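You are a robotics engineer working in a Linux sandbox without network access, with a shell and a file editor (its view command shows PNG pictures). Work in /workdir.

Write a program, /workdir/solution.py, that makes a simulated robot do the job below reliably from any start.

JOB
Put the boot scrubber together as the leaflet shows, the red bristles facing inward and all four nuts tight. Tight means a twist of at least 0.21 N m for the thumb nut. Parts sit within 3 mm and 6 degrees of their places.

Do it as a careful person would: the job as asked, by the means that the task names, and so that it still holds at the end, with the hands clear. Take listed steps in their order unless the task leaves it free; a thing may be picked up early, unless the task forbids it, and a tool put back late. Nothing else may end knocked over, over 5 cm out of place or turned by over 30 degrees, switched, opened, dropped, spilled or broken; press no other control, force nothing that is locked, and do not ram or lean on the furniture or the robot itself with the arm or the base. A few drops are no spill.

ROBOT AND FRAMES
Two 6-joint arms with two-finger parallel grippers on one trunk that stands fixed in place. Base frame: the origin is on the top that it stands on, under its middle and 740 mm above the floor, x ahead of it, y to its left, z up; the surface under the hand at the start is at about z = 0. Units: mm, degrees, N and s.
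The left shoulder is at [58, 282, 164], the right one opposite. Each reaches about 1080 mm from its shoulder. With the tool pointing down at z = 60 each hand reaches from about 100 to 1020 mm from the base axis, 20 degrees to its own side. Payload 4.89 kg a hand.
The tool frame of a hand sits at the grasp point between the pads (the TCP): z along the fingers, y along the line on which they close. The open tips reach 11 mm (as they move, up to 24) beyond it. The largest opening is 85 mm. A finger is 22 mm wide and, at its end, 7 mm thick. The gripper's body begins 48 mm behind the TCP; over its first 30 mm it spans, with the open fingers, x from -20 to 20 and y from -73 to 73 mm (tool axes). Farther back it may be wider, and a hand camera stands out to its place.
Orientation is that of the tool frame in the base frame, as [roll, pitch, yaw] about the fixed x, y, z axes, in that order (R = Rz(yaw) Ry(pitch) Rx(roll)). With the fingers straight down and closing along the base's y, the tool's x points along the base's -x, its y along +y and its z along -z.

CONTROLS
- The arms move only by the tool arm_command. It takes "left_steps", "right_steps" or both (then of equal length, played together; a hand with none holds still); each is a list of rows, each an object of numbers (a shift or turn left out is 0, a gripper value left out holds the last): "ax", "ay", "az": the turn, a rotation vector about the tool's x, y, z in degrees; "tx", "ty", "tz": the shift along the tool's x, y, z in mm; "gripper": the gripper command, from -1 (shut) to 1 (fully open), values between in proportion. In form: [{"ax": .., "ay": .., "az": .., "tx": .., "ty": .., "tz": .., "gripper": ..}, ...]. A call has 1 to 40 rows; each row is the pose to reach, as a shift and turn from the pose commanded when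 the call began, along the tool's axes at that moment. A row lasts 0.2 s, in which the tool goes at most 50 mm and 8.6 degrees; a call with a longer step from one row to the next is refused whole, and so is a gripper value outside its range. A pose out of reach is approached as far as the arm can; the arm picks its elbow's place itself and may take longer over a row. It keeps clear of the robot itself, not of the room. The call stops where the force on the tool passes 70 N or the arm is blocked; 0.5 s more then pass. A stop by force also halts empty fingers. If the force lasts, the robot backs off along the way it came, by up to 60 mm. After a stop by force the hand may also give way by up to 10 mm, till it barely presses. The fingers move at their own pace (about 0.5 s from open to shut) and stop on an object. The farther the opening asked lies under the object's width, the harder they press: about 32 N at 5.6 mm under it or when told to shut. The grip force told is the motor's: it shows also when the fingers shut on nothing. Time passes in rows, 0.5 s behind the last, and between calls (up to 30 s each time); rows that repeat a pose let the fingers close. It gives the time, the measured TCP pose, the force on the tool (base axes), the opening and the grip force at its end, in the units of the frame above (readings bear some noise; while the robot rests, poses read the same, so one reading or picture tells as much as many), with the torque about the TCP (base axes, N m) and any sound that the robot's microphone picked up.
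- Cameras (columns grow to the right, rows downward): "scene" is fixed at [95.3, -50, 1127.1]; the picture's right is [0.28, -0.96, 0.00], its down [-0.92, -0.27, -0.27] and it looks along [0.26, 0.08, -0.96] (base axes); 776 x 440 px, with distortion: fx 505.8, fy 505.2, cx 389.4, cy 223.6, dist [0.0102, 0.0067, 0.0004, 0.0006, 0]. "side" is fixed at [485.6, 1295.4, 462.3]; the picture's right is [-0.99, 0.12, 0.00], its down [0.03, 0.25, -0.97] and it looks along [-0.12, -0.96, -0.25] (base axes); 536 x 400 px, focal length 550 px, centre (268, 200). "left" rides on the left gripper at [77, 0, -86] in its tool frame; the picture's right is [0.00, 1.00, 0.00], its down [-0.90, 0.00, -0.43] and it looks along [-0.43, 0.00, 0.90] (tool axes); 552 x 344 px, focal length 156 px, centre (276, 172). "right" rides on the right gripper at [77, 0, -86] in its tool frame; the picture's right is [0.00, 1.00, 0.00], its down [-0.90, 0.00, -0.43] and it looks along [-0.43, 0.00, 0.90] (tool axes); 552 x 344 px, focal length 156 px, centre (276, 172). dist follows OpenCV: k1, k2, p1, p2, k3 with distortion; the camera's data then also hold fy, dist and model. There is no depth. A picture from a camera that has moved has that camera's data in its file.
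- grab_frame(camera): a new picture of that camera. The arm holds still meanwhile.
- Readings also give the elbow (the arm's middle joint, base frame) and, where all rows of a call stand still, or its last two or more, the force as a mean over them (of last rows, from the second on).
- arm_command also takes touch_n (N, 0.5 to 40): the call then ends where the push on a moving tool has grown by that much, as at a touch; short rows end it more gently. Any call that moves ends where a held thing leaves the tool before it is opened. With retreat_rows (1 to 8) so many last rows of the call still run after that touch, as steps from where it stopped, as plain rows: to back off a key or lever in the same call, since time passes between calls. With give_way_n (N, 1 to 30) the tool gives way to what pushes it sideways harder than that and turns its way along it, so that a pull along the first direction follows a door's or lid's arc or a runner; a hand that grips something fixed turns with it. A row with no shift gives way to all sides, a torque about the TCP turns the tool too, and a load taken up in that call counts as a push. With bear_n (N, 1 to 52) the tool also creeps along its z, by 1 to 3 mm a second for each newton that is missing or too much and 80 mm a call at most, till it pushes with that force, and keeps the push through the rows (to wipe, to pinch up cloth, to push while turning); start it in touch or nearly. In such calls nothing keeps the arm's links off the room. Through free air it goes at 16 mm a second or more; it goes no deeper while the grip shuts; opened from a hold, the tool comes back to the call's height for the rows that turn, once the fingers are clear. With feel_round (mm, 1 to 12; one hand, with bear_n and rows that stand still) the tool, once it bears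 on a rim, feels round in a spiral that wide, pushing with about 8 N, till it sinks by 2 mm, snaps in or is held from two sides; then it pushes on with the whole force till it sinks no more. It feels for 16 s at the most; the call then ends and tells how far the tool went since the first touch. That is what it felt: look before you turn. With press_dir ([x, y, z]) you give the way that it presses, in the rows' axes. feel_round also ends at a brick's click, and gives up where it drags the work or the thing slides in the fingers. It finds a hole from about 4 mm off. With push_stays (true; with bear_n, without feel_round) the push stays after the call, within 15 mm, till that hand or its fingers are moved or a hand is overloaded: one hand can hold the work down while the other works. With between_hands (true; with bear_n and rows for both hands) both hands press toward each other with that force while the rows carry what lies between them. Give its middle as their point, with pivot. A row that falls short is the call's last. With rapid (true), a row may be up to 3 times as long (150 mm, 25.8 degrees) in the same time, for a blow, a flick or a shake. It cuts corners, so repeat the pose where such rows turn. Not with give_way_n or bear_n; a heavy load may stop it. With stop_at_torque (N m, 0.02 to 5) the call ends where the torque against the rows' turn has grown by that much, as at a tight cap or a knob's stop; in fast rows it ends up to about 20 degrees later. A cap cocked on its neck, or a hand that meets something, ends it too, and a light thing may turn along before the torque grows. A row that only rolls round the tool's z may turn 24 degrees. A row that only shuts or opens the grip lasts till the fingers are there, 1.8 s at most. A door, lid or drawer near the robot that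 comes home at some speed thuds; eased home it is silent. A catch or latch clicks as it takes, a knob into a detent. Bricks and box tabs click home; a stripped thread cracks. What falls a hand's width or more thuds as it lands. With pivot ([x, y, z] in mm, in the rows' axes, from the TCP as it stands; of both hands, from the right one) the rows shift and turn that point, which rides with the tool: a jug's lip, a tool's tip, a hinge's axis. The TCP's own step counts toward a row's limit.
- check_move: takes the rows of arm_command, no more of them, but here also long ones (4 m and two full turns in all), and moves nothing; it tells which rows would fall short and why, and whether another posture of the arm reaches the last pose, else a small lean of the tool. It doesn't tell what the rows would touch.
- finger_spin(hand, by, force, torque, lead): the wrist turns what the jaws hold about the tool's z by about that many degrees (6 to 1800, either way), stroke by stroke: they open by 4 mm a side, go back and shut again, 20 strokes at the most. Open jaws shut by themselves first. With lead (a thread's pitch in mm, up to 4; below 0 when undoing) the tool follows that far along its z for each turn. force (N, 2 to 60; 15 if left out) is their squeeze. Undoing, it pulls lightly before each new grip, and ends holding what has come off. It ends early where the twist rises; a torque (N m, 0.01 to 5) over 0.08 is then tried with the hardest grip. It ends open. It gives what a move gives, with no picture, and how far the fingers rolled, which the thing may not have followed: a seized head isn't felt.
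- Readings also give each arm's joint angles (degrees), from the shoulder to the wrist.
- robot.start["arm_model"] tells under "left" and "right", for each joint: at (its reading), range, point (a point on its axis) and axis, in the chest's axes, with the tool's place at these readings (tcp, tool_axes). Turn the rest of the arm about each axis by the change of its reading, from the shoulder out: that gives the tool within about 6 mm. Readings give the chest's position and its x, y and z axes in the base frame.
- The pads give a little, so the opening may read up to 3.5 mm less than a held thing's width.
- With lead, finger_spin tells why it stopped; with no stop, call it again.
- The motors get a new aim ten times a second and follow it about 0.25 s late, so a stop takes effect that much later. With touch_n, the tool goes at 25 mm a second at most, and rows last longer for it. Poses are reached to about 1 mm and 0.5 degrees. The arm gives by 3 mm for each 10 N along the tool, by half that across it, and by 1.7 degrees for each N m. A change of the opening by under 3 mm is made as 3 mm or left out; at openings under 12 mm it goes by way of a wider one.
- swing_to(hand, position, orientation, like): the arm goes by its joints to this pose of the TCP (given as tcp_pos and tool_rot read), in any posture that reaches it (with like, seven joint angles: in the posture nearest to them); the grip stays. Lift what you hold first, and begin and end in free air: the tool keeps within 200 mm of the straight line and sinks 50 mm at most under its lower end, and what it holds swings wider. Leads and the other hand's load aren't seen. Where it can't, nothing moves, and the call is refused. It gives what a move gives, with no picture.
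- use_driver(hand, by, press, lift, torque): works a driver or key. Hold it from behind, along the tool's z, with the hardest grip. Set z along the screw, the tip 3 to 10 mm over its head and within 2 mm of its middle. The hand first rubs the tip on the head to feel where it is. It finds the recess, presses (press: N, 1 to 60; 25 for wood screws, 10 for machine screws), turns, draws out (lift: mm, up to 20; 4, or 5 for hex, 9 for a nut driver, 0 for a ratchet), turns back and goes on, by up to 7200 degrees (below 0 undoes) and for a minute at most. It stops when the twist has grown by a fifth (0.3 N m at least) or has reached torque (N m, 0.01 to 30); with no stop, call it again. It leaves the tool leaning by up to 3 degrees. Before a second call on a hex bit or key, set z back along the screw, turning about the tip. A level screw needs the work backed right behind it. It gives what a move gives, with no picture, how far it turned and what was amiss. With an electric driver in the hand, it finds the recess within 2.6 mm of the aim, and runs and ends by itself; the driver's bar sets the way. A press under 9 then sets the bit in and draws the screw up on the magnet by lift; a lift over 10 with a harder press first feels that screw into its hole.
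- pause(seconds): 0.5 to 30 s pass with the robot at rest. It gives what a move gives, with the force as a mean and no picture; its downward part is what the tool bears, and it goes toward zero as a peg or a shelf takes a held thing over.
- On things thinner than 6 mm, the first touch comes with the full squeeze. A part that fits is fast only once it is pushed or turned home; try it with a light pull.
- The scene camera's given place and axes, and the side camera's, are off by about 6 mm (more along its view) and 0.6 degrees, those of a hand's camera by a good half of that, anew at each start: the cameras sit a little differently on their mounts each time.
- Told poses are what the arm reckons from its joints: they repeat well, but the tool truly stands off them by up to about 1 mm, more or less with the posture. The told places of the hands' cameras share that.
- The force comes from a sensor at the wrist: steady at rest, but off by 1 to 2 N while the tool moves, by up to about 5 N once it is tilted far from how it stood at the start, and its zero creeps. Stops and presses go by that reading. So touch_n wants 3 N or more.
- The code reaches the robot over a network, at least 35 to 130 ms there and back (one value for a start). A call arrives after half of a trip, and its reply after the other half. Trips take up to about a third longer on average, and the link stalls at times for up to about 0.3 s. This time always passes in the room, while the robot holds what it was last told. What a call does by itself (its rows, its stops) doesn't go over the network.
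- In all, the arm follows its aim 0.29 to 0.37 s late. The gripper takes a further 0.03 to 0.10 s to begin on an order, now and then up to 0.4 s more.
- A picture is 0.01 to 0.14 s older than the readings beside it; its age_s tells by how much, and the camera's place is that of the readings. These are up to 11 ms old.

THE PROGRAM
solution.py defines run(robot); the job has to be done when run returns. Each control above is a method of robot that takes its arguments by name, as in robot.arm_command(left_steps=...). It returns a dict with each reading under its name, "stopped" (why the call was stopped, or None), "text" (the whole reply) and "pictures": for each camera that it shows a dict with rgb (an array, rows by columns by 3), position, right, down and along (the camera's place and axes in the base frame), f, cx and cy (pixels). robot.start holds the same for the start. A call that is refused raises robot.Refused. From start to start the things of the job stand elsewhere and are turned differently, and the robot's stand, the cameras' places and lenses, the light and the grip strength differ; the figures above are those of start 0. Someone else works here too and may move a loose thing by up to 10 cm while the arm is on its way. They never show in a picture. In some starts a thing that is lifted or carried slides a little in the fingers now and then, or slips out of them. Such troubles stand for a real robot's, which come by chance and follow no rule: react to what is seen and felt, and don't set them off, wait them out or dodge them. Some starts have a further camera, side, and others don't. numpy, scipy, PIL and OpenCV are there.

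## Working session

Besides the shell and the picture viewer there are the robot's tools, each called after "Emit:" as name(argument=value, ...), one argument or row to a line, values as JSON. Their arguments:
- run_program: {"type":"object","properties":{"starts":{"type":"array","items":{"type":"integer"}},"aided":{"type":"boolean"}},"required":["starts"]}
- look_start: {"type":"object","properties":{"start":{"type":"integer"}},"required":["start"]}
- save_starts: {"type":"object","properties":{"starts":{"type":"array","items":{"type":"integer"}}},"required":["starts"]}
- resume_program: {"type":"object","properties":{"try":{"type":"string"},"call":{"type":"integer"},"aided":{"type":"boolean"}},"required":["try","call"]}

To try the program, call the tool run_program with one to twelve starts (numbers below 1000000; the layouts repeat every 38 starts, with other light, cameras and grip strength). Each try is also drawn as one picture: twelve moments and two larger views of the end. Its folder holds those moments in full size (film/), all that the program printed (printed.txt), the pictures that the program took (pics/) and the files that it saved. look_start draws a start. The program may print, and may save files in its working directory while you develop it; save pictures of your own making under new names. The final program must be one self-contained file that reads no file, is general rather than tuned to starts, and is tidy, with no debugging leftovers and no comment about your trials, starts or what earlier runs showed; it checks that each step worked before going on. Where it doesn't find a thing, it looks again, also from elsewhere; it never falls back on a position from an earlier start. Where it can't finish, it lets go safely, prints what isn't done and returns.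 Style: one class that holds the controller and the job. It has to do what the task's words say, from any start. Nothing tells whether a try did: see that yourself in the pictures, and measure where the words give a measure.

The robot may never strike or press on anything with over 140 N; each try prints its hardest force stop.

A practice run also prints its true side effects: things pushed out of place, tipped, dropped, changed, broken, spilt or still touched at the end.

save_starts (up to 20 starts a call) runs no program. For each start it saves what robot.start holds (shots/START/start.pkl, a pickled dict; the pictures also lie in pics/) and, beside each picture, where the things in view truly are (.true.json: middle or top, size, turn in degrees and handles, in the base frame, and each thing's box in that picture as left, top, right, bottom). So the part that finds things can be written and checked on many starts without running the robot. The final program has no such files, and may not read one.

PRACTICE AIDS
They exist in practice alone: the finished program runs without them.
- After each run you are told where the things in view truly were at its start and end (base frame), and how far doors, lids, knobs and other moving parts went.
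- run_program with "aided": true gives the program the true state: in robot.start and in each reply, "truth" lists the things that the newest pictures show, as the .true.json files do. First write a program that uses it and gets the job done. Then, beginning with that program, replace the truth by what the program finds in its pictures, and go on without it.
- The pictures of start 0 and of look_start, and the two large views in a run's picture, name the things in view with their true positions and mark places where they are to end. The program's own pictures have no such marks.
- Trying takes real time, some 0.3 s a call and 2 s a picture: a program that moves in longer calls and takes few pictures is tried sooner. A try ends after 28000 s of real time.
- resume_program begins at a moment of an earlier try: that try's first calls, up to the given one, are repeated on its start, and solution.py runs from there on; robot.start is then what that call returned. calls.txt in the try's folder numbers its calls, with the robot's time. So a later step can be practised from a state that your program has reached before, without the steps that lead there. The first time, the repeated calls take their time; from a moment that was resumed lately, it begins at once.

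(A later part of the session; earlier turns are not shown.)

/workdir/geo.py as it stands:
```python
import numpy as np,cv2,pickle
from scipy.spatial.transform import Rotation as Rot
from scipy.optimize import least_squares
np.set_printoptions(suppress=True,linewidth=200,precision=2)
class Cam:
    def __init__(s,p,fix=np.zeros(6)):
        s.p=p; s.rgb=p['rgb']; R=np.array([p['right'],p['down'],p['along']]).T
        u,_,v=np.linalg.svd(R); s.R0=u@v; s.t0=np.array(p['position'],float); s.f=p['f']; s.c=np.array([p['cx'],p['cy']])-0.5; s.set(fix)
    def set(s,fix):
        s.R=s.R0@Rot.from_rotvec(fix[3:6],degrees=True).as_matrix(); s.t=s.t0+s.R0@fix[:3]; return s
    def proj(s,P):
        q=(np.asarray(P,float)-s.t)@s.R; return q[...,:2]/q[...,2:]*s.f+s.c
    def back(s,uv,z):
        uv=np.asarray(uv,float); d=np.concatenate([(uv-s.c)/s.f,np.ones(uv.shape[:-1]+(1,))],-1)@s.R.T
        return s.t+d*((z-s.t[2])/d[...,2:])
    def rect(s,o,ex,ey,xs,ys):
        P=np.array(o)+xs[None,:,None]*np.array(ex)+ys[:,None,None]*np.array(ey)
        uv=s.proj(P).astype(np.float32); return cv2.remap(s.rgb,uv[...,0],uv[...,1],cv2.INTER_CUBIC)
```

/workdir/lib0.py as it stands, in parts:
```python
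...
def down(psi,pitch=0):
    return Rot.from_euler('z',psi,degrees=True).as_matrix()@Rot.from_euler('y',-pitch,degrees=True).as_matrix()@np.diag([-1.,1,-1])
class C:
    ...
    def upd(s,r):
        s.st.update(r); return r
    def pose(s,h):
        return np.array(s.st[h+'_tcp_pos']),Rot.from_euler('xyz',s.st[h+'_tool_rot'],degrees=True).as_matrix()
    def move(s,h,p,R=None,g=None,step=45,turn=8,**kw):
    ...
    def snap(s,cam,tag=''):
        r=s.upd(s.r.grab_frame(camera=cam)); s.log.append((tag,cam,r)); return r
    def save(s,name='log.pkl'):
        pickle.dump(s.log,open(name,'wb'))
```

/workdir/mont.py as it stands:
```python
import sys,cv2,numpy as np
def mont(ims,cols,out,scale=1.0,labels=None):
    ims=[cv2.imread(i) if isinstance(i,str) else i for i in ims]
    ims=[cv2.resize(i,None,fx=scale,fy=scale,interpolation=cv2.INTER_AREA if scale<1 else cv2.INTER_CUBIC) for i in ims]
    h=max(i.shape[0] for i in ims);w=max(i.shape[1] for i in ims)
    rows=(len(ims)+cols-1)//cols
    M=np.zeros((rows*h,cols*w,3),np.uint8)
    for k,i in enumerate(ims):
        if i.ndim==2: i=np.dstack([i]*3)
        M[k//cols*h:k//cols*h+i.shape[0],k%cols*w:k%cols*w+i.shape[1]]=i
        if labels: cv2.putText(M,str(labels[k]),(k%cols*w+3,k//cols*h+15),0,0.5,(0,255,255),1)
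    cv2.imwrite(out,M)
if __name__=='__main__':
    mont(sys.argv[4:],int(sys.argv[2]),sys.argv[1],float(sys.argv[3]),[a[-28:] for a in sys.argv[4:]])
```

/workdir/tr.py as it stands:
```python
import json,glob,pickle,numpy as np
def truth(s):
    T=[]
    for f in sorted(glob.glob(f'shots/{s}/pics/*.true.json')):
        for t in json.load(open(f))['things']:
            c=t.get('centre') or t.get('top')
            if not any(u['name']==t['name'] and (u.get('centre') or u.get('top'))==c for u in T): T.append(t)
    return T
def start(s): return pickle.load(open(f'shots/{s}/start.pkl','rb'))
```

```bash
cd /workdir; cat > t3.py <<'E'
from geo import *
from mont import mont
L=pickle.load(open('runs/004_start0/log.pkl','rb')); P=pickle.load(open('cal0.pkl','rb'))
V=[Cam(r['pictures'][c],np.array([P[c[0]+k] for k in 'xyzabc'])) for t,c,r in L]
def show(v,pose,o,ex,ey,xr,yr,s=5):
    R=Rot.from_euler('z',pose[2],degrees=True).as_matrix()
    xs=np.arange(xr[0],xr[1],1/s);ys=np.arange(yr[1],yr[0],-1/s)
    im=v.rect(R@o+[*pose[:2],0],R@ex,R@ey,xs,ys); im=(255*(im[...,::-1]/255.)**.7).astype(np.uint8).copy()
    for x in range(xr[0],xr[1],10):
        for y in range(yr[0],yr[1],10): cv2.circle(im,(int((x-xr[0])*s),int((yr[1]-y)*s)),3 if x==0 and y==0 else 1,(255,255,0),-1)
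    return im
X,Y,Z=np.eye(3)
ims=[show(V[14],(427,-208,10),[0,0,36],X,Y,(-90,90),(-30,40)),show(V[15],(427,-208,10),[0,0,36],X,Y,(-90,90),(-30,40)),
show(V[34],(181,128,-109),[0,0,20],X,Y,(-90,90),(-30,30)),show(V[35],(181,128,-109),[0,0,20],X,Y,(-90,90),(-30,30)),
show(V[38],(181,128,-109),[0,18,0],X,Z,(-90,90),(-10,60)),show(V[8],(181,128,-109),[0,18,0],X,Z,(-90,90),(-10,60)),
show(V[31],(365,242,-63),[0,0,58],X,Y,(-90,90),(-30,30)),show(V[32],(365,242,-63),[0,0,58],X,Y,(-90,90),(-30,30)),
show(V[38],(365,242,-63),[0,-2.5,0],X,Z,(-90,90),(-10,70)),show(V[37],(181,128,-109),[0,-18,0],X,Z,(-90,90),(-10,60))]
mont(ims,2,'v/a.png')
E
python3 t3.py; python3 -c "
from tr import *
import numpy as np
for s in range(38):
    T=truth(s); o=[]
    for t in T:
        c=np.array(t['centre'][:2]); 
        dl=np.linalg.norm(c-[60,420]);dr=np.linalg.norm(c-[60,-420])
        if min(dl,dr)<270 or np.linalg.norm(c)<150: o.append((t['name'][:6],c.astype(int).tolist(),int(min(dl,dr))))
    print(s,o)
"
```

```text
0 [('sole b', [320, 425], 260), ('spacer', [255, 257], 254), ('thumb ', [303, -463], 246)]
1 [('sole b', [218, 269], 218), ('thumb ', [271, -268], 260), ('thumb ', [234, -391], 176)]
2 [('sole b', [275, 435], 215), ('sole b', [131, 576], 171), ('spacer', [167, 352], 126)]
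3 [('sole b', [241, 371], 187), ('thumb ', [194, -420], 134), ('thumb ', [246, -560], 232)]
4 [('sole b', [110, 271], 157), ('sole b', [312, 347], 262), ('side b', [324, -421], 264), ('thumb ', [19, -289], 137), ('thumb ', [89, -281], 141), ('thumb ', [229, -575], 229)]
5 [('spacer', [226, 441], 167), ('thumb ', [130, -57], 369)]
6 [('sole b', [114, 186], 240), ('spacer', [144, 283], 160), ('thumb ', [161, -318], 143)]
7 [('sole b', [206, 323], 175), ('spacer', [274, 346], 226), ('thumb ', [157, -189], 250), ('thumb ', [253, -390], 195), ('thumb ', [304, -509], 259)]
8 [('sole b', [194, 199], 258), ('sole b', [284, 425], 224), ('sole b', [275, 284], 254), ('side b', [56, -248], 172), ('side b', [242, -247], 251), ('spacer', [30, 161], 260), ('thumb ', [181, -344], 142), ('thumb ', [58, -106], 314), ('thumb ', [310, -400], 250)]
9 [('sole b', [166, 199], 245), ('spacer', [177, 419], 117), ('spacer', [243, 291], 223), ('spacer', [276, 384], 218), ('thumb ', [139, -208], 226), ('thumb ', [229, -425], 169), ('thumb ', [77, -195], 225)]
10 [('sole b', [155, 578], 184), ('sole b', [286, 426], 226), ('thumb ', [110, -78], 345)]
11 [('sole b', [221, 398], 162), ('sole b', [111, 49], 374), ('spacer', [171, 205], 241), ('thumb ', [117, -171], 255), ('thumb ', [106, -235], 190), ('thumb ', [261, -462], 205), ('thumb ', [221, -330], 184)]
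12 [('sole b', [213, 263], 219), ('spacer', [239, 432], 179), ('thumb ', [158, -297], 157)]
13 [('sole b', [208, 279], 204), ('spacer', [257, 396], 198), ('spacer', [192, 447], 134), ('thumb ', [80, -151], 269)]
14 [('sole b', [182, 279], 186), ('sole b', [296, 302], 263), ('thumb ', [157, -269], 179)]
15 [('sole b', [98, 251], 173), ('sole b', [294, 302], 262), ('spacer', [189, 188], 265), ('thumb ', [176, -478], 129), ('thumb ', [154, -168], 268), ('thumb ', [193, -356], 147)]
16 [('sole b', [91, 195], 227), ('spacer', [302, 375], 246), ('spacer', [290, 518], 250), ('thumb ', [224, -242], 242), ('thumb ', [205, -295], 191)]
17 [('sole b', [186, 313], 165), ('sole b', [305, 314], 266), ('spacer', [248, 461], 192), ('spacer', [295, 452], 237), ('thumb ', [126, 80], 346), ('thumb ', [307, -390], 248), ('thumb ', [88, -304], 119)]
18 [('sole b', [213, 375], 159), ('side b', [222, -305], 198), ('spacer', [111, 23], 400), ('spacer', [27, 236], 186), ('spacer', [212, 265], 217), ('thumb ', [1, -97], 328), ('thumb ', [255, -450], 197)]
19 [('sole b', [140, 238], 198), ('spacer', [203, 357], 156), ('thumb ', [239, -312], 209)]
20 [('side b', [293, -334], 248), ('spacer', [289, 314], 252), ('spacer', [178, 326], 150)]
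21 [('sole b', [270, 464], 214), ('side b', [237, -337], 195), ('spacer', [162, 298], 159), ('thumb ', [76, -83], 337), ('thumb ', [297, -473], 242)]
22 [('sole b', [242, 244], 253), ('spacer', [271, 395], 212), ('thumb ', [252, -425], 192)]
23 [('sole b', [237, 504], 195), ('sole b', [234, 344], 189), ('thumb ', [179, -265], 195)]
24 [('sole b', [176, 237], 216), ('side b', [318, -347], 268), ('spacer', [194, 351], 150), ('thumb ', [192, -352], 148), ('thumb ', [69, -241], 179), ('thumb ', [308, -520], 267)]
25 [('sole b', [157, 283], 167), ('spacer', [134, 64], 363), ('thumb ', [133, -215], 217), ('thumb ', [252, -293], 230)]
26 [('side b', [274, -284], 253), ('thumb ', [107, -197], 227), ('thumb ', [251, -580], 249), ('thumb ', [300, -441], 240), ('thumb ', [203, -417], 143)]
27 [('sole b', [127, 274], 160), ('sole b', [299, 384], 241), ('side b', [281, -330], 238), ('spacer', [210, 393], 152), ('spacer', [237, 242], 251), ('thumb ', [86, -41], 379), ('thumb ', [119, -173], 253)]
28 [('sole b', [117, 277], 153), ('spacer', [216, 281], 208), ('spacer', [269, 272], 256), ('thumb ', [240, -290], 222)]
29 [('sole b', [201, 212], 251), ('side b', [167, -198], 246), ('thumb ', [223, -390], 165), ('thumb ', [268, -329], 227)]
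30 [('sole b', [174, 298], 166), ('side b', [171, -206], 241), ('thumb ', [284, -381], 227), ('thumb ', [316, -479], 262)]
31 [('sole b', [179, 334], 146), ('spacer', [294, 434], 234), ('thumb ', [302, -319], 262), ('thumb ', [170, -277], 180)]
32 [('sole b', [277, 269], 264), ('spacer', [251, 446], 192), ('spacer', [166, 237], 211), ('spacer', [90, 196], 226), ('thumb ', [216, -231], 245), ('thumb ', [240, -306], 213)]
33 [('spacer', [117, 228], 200), ('spacer', [184, 244], 215), ('spacer', [114, 74], 350), ('thumb ', [177, -217], 234), ('thumb ', [287, -551], 262), ('thumb ', [272, -431], 212), ('thumb ', [148, -333], 123)]
34 [('sole b', [147, 649], 244), ('spacer', [171, 498], 135), ('spacer', [207, 387], 150), ('spacer', [296, 415], 236)]
35 [('sole b', [184, 349], 142), ('sole b', [268, 320], 230), ('spacer', [313, 494], 263), ('thumb ', [237, -438], 177), ('thumb ', [277, -333], 233)]
36 [('sole b', [180, 213], 239), ('sole b', [219, 406], 159), ('spacer', [304, 306], 269), ('thumb ', [267, -302], 238), ('thumb ', [239, -384], 182)]
37 [('sole b', [144, 275], 167), ('side b', [259, -540], 232), ('thumb ', [269, -331], 227), ('thumb ', [178, -416], 118), ('thumb ', [185, -259], 203)]
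```

View /workdir/v/a.png

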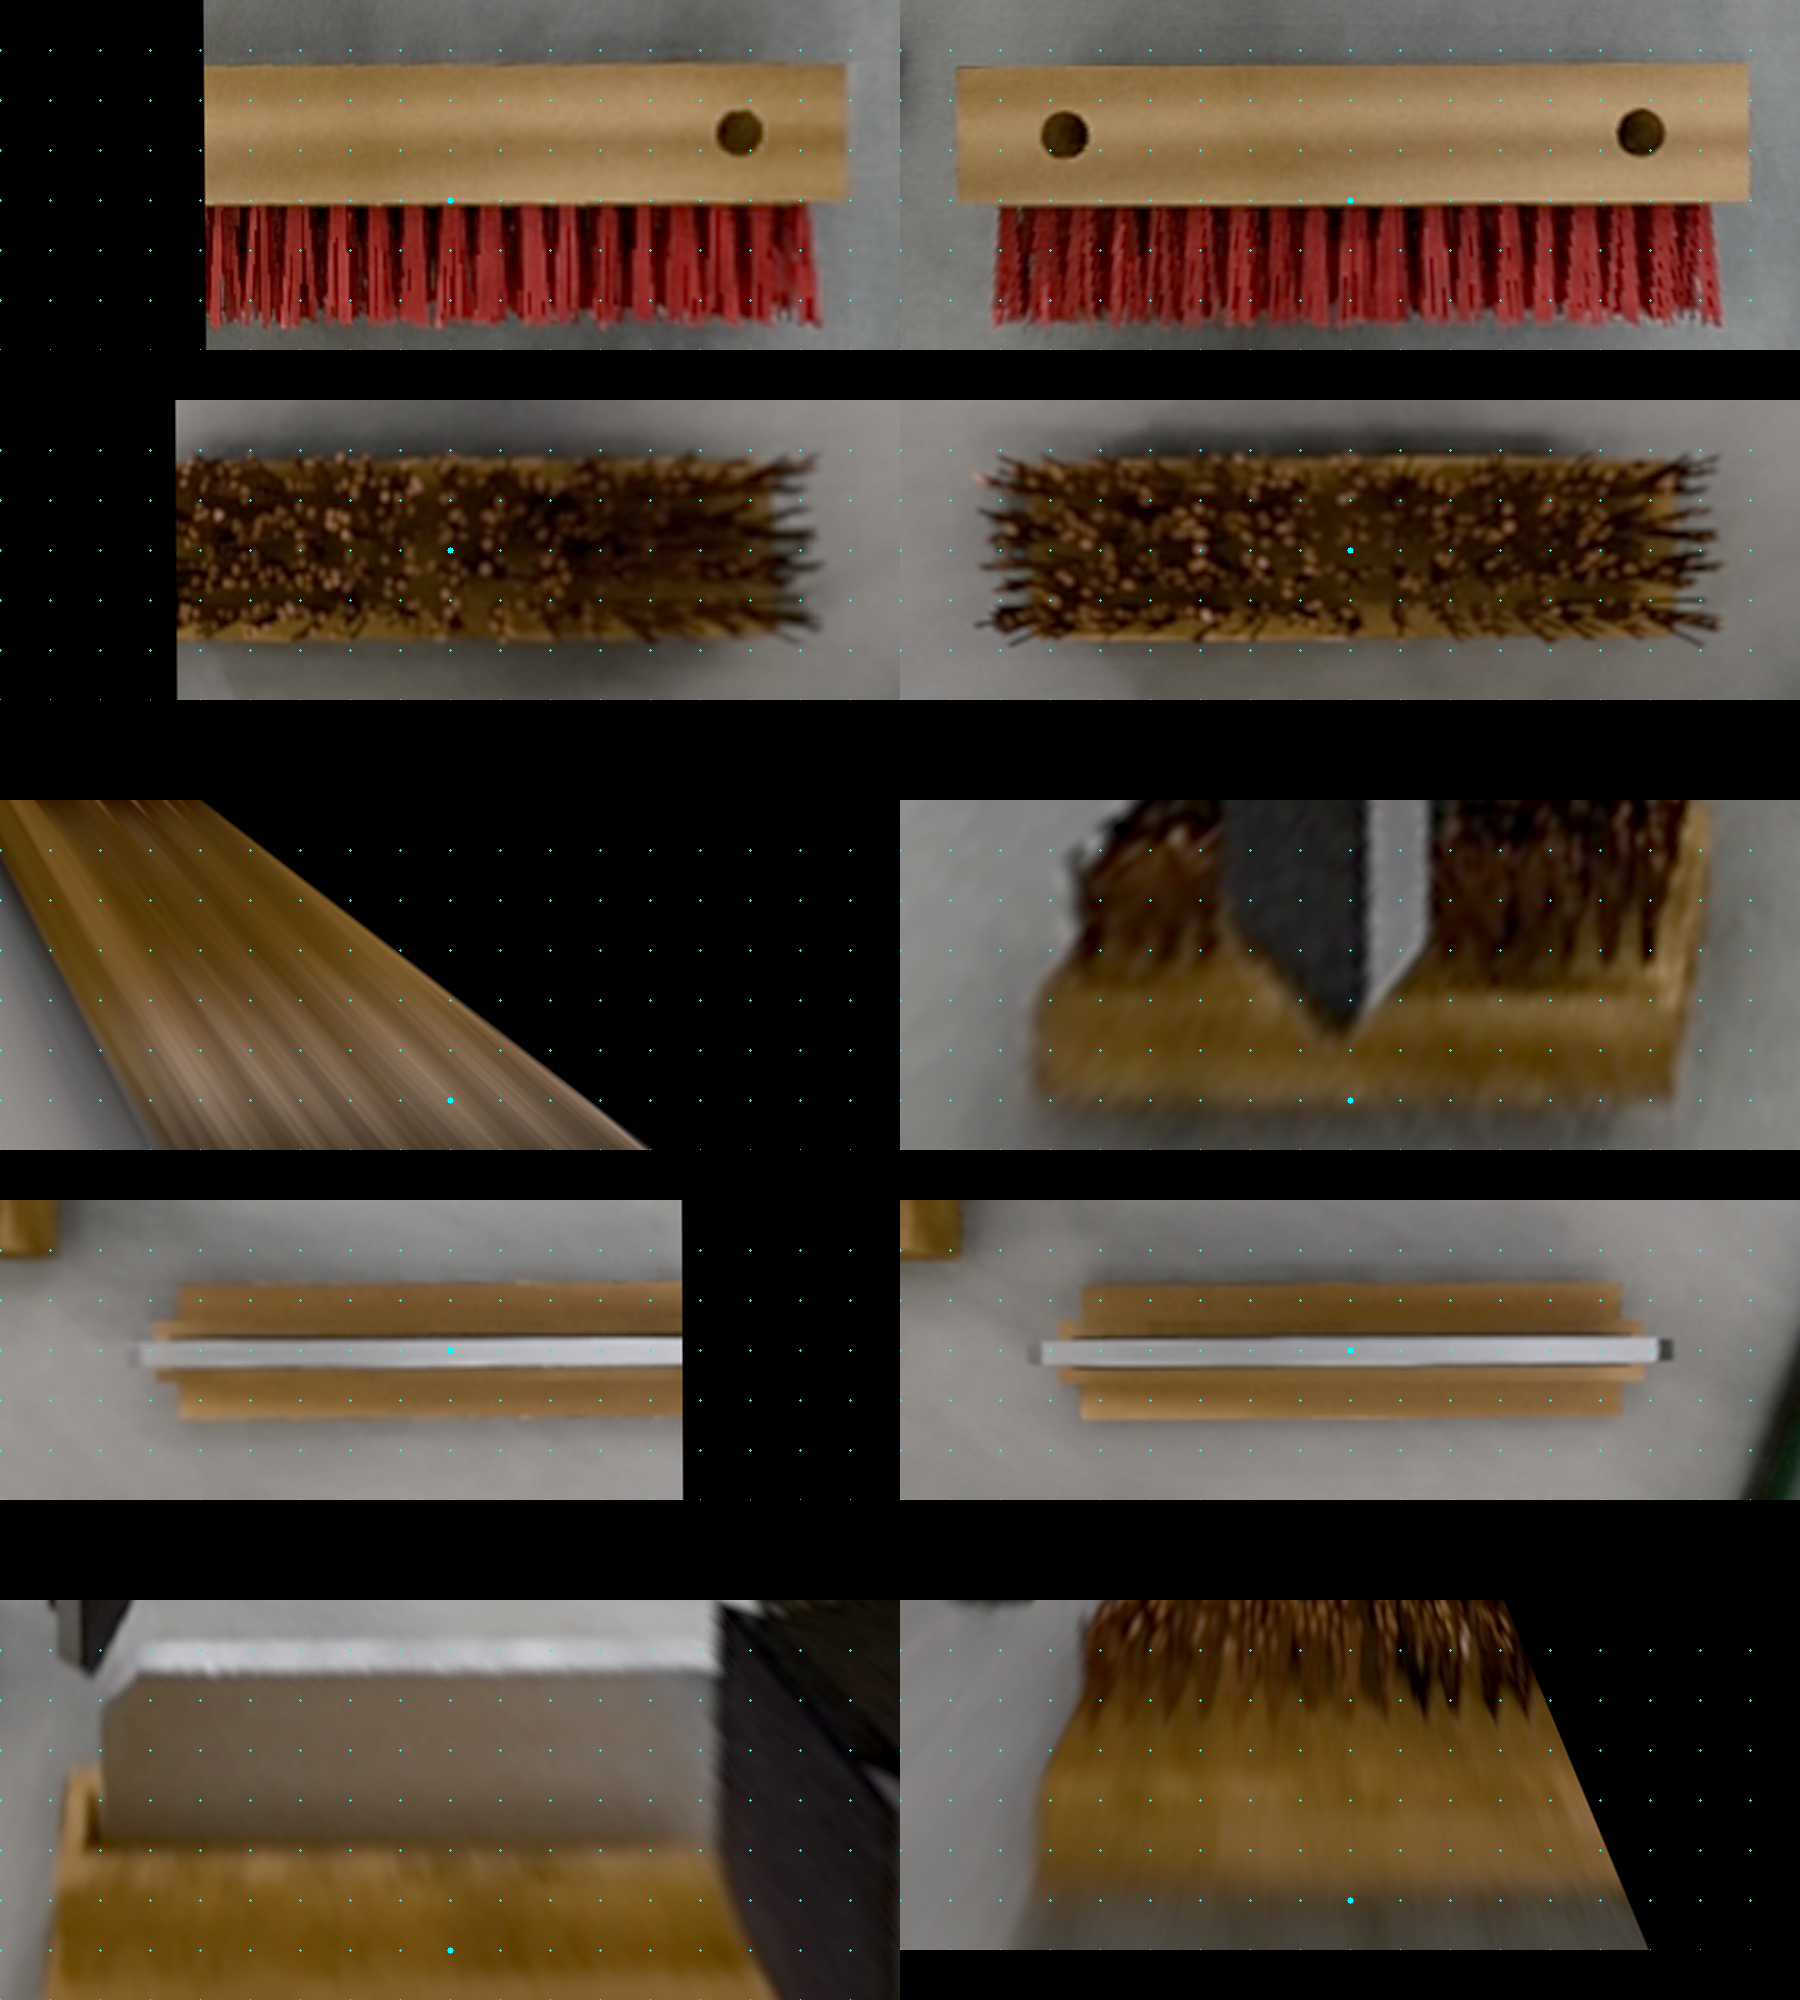

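```bash
cd /workdir; cat >> lib0.py <<'E'
    def check(s,h,p,R):
        p0,R0=s.pose(h); rv=Rot.from_matrix(R0.T@R).as_rotvec(degrees=True)
        rows=[dict(zip(['tx','ty','tz','ax','ay','az'],map(float,np.r_[R0.T@(np.array(q)-p0),rv]))) for q in ([p[0],p[1],200],p)]
        return s.r.check_move(**{h+'_steps':rows})
    def fine(s,h,p,R,**k):
        for i in range(3):
            s.move(h,p,R,**k)
            if np.linalg.norm(s.pose(h)[0]-p)<.25: break
    def grip(s,h,w):
        r=s.upd(s.r.arm_command(**{h+'_steps':[{'gripper':w/42.5-1}]})); print('grip',w,r[h+'_gripper_width'],r[h+'_grip_force'],r[h+'_force'],r[h+'_moment'],r[h+'_tcp_pos'],r['time'])
    def tell(s,r,h):
        s.upd(r); o='right' if h=='left' else 'left'
        print('   >>',' | '.join(l for l in r['text'].split('\n') if not l.startswith((o,'chest',h+'_elbow'))),'KEYS',[k for k in r if not k.startswith(('left','right','chest'))])
E
cat lib0.py > solution.py; cat >> solution.py <<'E'
def run(robot):
    c=C(robot)
    for p,psi in (([155,222,25],71),([155,222,25],-30),([177,419,55],90),([131,576,35],90),([30,0,35],0),([86,-41,35],0),([400,0,55],0),([400,0,55],179),([176,-478,30],-90),([178,-416,30],-90),([88,-304,30],-90)):
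        r=c.check('left',p,down(psi)); print(p,psi,{k:v for k,v in r.items() if k!='truth'})
    Rb=Rot.from_euler('z',-82.98,degrees=True).as_matrix()[:2,:2]; B=lambda x,y: np.array([392.04,-9.9])+Rb@[x,y+20.6]
    def tr(name):
        print('TRUTH',[(t['centre'],t['yaw'],t['tilt'],t['foot_top_z']) for t in c.st['truth'] if name in t['name'] or 'base' in t['name']])
    def job(h,name,xy,psi,z,w,dst,psi2,z0,z1,release=True):
        print('=====',name)
        c.move(h,[*c.pose(h)[0][:2],200]); c.move(h,[*xy,200],down(psi),g=w+16); c.move(h,[*xy,z+40]);c.fine(h,[*xy,z],down(psi)); c.snap(h,name+' open')
        c.grip(h,0); c.snap(h,name+' shut'); c.move(h,[*xy,200]); c.tell(robot.pause(seconds=1),h); c.move(h,[*dst,200],down(psi2)); c.fine(h,[*dst,z0],down(psi2)); c.snap(h,name+' over');tr(name)
        c.tell(c.move(h,[*dst,z1],down(psi2),step=3,touch_n=6),h); c.snap(h,name+' down');tr(name)
        if release:
            c.grip(h,w+10); c.move(h,[*dst,180]); c.snap(h,name+' done');tr(name)
    c.move('right',[350,-400,300])
    job('left','sole',[320,425],-62,35,36,B(0,0),-83,65,45)
    job('left','mud',[365,242],-63,60,5,B(0,-106),-83,95,62)
    job('left','sleeve',[474,272],0,56,22,B(-100,-58),0,178,68)
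    job('left','sleeve',[414,354],0,56,22,B(-100,58),0,178,68)
    c.move('left',[400,400,300])
    job('right','side',[427,-208],10,36,54,B(-87,0),7,158,92)
    h='right'
    job('right','nut',[283,-205],0,27,33,B(-100,-58),0,147,115,False)
    for i in range(4):
        r=robot.finger_spin(hand=h,by=1800 if i else 360,force=15,torque=0.3,lead=1.25); c.tell(r,h); c.snap(h,'spin'); tr('nut')
        if r['stopped']: break
    c.move(h,[*c.pose(h)[0][:2],200]);c.snap(h,'end')
    c.save()
E
```

```text
(no output)
```

Emit:
run_program(
  starts=[0],
  aided=true,
)

```text
start 0: the program ran to its end; ended at 308 s after 143 calls; force stops 0; side effects: none; picture: runs/005_start0/film.png
truly, at the start (base frame, mm): boot scrubber base middle [392.0, -10.0, 57.0], turned -83.0 degrees; sole brush middle [181.0, 128.0, 23.0], turned -109.0 degrees; sole brush middle [636.0, 327.0, 23.0], turned 155.0 degrees; sole brush middle [320.0, 425.0, 23.0], turned 118.0 degrees; mud plate middle [365.0, 242.0, 32.0], turned -63.0 degrees; side brush middle [427.0, -208.0, 18.0], turned -80.0 degrees; side brush middle [408.0, -324.0, 18.0], turned -68.0 degrees; spacer sleeve middle [543.0, 217.0, 23.0], turned 104.0 degrees; spacer sleeve middle [474.0, 272.0, 23.0], turned -42.0 degrees; spacer sleeve middle [414.0, 354.0, 23.0], turned -66.0 degrees; spacer sleeve middle [255.0, 257.0, 23.0], turned -134.0 degrees; thumb nut middle [87.0, -144.0, 10.0], turned 69.0 degrees; thumb nut middle [576.0, -390.0, 10.0], turned 50.0 degrees; thumb nut middle [283.0, -205.0, 10.0], turned -177.0 degrees; thumb nut middle [303.0, -463.0, 10.0], turned -107.0 degrees; leaflet middle [645.0, -95.0, 133.0], turned -88.0 degrees
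truly, at the end (base frame, mm): boot scrubber base middle [392.0, -10.0, 57.0], turned -83.0 degrees; sole brush middle [181.0, 128.0, 23.0], turned -109.0 degrees; sole brush middle [636.0, 327.0, 23.0], turned 155.0 degrees; sole brush middle [412.0, -7.0, 39.0], turned 97.0 degrees; mud plate middle [307.0, -21.0, 42.0], turned -83.0 degrees; side brush middle [402.0, 80.0, 80.0], turned -83.0 degrees; side brush middle [408.0, -324.0, 18.0], turned -68.0 degrees; spacer sleeve middle [543.0, 217.0, 23.0], turned 104.0 degrees; spacer sleeve middle [342.0, 85.0, 39.0], turned -42.0 degrees; spacer sleeve middle [457.0, 100.0, 39.0], turned -66.0 degrees; spacer sleeve middle [255.0, 257.0, 23.0], turned -134.0 degrees; thumb nut middle [87.0, -144.0, 10.0], turned 69.0 degrees; thumb nut middle [576.0, -390.0, 10.0], turned 50.0 degrees; thumb nut middle [342.0, 84.0, 107.0], turned 172.0 degrees; thumb nut middle [303.0, -463.0, 10.0], turned -107.0 degrees; slotted holder middle [364.0, 242.0, 12.0], turned -63.0 degrees
, 'pictures']
TRUTH [([392.0, -10.0, 57.0], -83.0, 0, [0.0, 114.0]), ([87.0, -144.0, 10.0], 69.0, 0, [0.0, 19.0]), ([576.0, -390.0, 10.0], 50.0, 0, [0.0, 19.0]), ([343.0, 85.0, 115.0], -178.0, 0, [105.0, 124.0]), ([303.0, -463.0, 10.0], -107.0, 0, [0.0, 19.0])]
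   >> time: 172.6 | right_tcp_pos: [342.2, 84.4, 131.9] | right_tool_rot: [179.5, 0.2, 180.0] | right_force: [-0.3, -0.2, 0.5] | right_mean force: [-0.25, 0.02, 0.47] | right_moment: [0.04, -0.03, 0.02] | right_gripper_width: 48.8 | right_grip_force: 0.1 | right_joint angles: [47.3, 16.7, 0.0, 103.7, 120.8, 89.8, 47.4] | fingers rolled: 360.0 | strokes: 4 KEYS ['stopped', 'text', 'time', 'fingers rolled', 'strokes', 'truth', 'pictures']
TRUTH [([392.0, -10.0, 57.0], -83.0, 0, [0.0, 114.0]), ([87.0, -144.0, 10.0], 69.0, 0, [0.0, 19.0]), ([576.0, -390.0, 10.0], 50.0, 0, [0.0, 19.0]), ([343.0, 85.0, 114.0], -178.0, 0, [104.0, 123.0]), ([303.0, -463.0, 10.0], -107.0, 0, [0.0, 19.0])]
   >> time: 234.8 | right_tcp_pos: [342.3, 84.7, 128.4] | right_tool_rot: [179.4, -0.4, 80.0] | right_force: [-0.2, -0.2, 1.5] | right_mean force: [-0.15, -0.4, 1.54] | right_moment: [0.04, -0.03, 0.01] | right_gripper_width: 48.8 | right_grip_force: 0.0 | right_joint angles: [47.5, 16.9, 0.0, 104.0, 121.6, 90.3, 147.5] | fingers rolled: 1000.0 | strokes: 7 KEYS ['stopped', 'text', 'time', 'fingers rolled', 'strokes', 'truth', 'pictures']
TRUTH [([392.0, -10.0, 57.0], -83.0, 0, [0.0, 114.0]), ([87.0, -144.0, 10.0], 69.0, 0, [0.0, 19.0]), ([576.0, -390.0, 10.0], 50.0, 0, [0.0, 19.0]), ([342.0, 85.0, 110.0], -97.0, 0, [101.0, 120.0]), ([303.0, -463.0, 10.0], -107.0, 0, [0.0, 19.0])]
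   >> time: 306.8 | right_tcp_pos: [341.7, 84.3, 124.5] | right_tool_rot: [-179.6, 0.7, -143.6] | right_force: [0.1, 0.4, 1.3] | right_mean force: [0.03, 0.45, 1.13] | right_moment: [-0.06, 0.01, 0.01] | right_gripper_width: 48.8 | right_grip_force: 0.0 | right_joint angles: [47.6, 17.2, 0.0, 104.3, 122.1, 90.5, 11.3] | fingers rolled: 794.0 | strokes: 7 | stopped: the twist at the wrist rose to the torque asked for KEYS ['stopped', 'text', 'time', 'fingers rolled', 'strokes', 'truth', 'pictures']
TRUTH [([392.0, -10.0, 57.0], -83.0, 0, [0.0, 114.0]), ([87.0, -144.0, 10.0], 69.0, 0, [0.0, 19.0]), ([576.0, -390.0, 10.0], 50.0, 0, [0.0, 19.0]), ([342.0, 84.0, 107.0], 172.0, 0, [98.0, 117.0]), ([303.0, -463.0, 10.0], -107.0, 0, [0.0, 19.0])]
move right [341.7  84.3 200. ] err [-0.3 -0.4 -0.2] [0. 0. 0.] None t 307.9 F [-0.2, -0.8, 0.4] w 48.8 0.1 []
```

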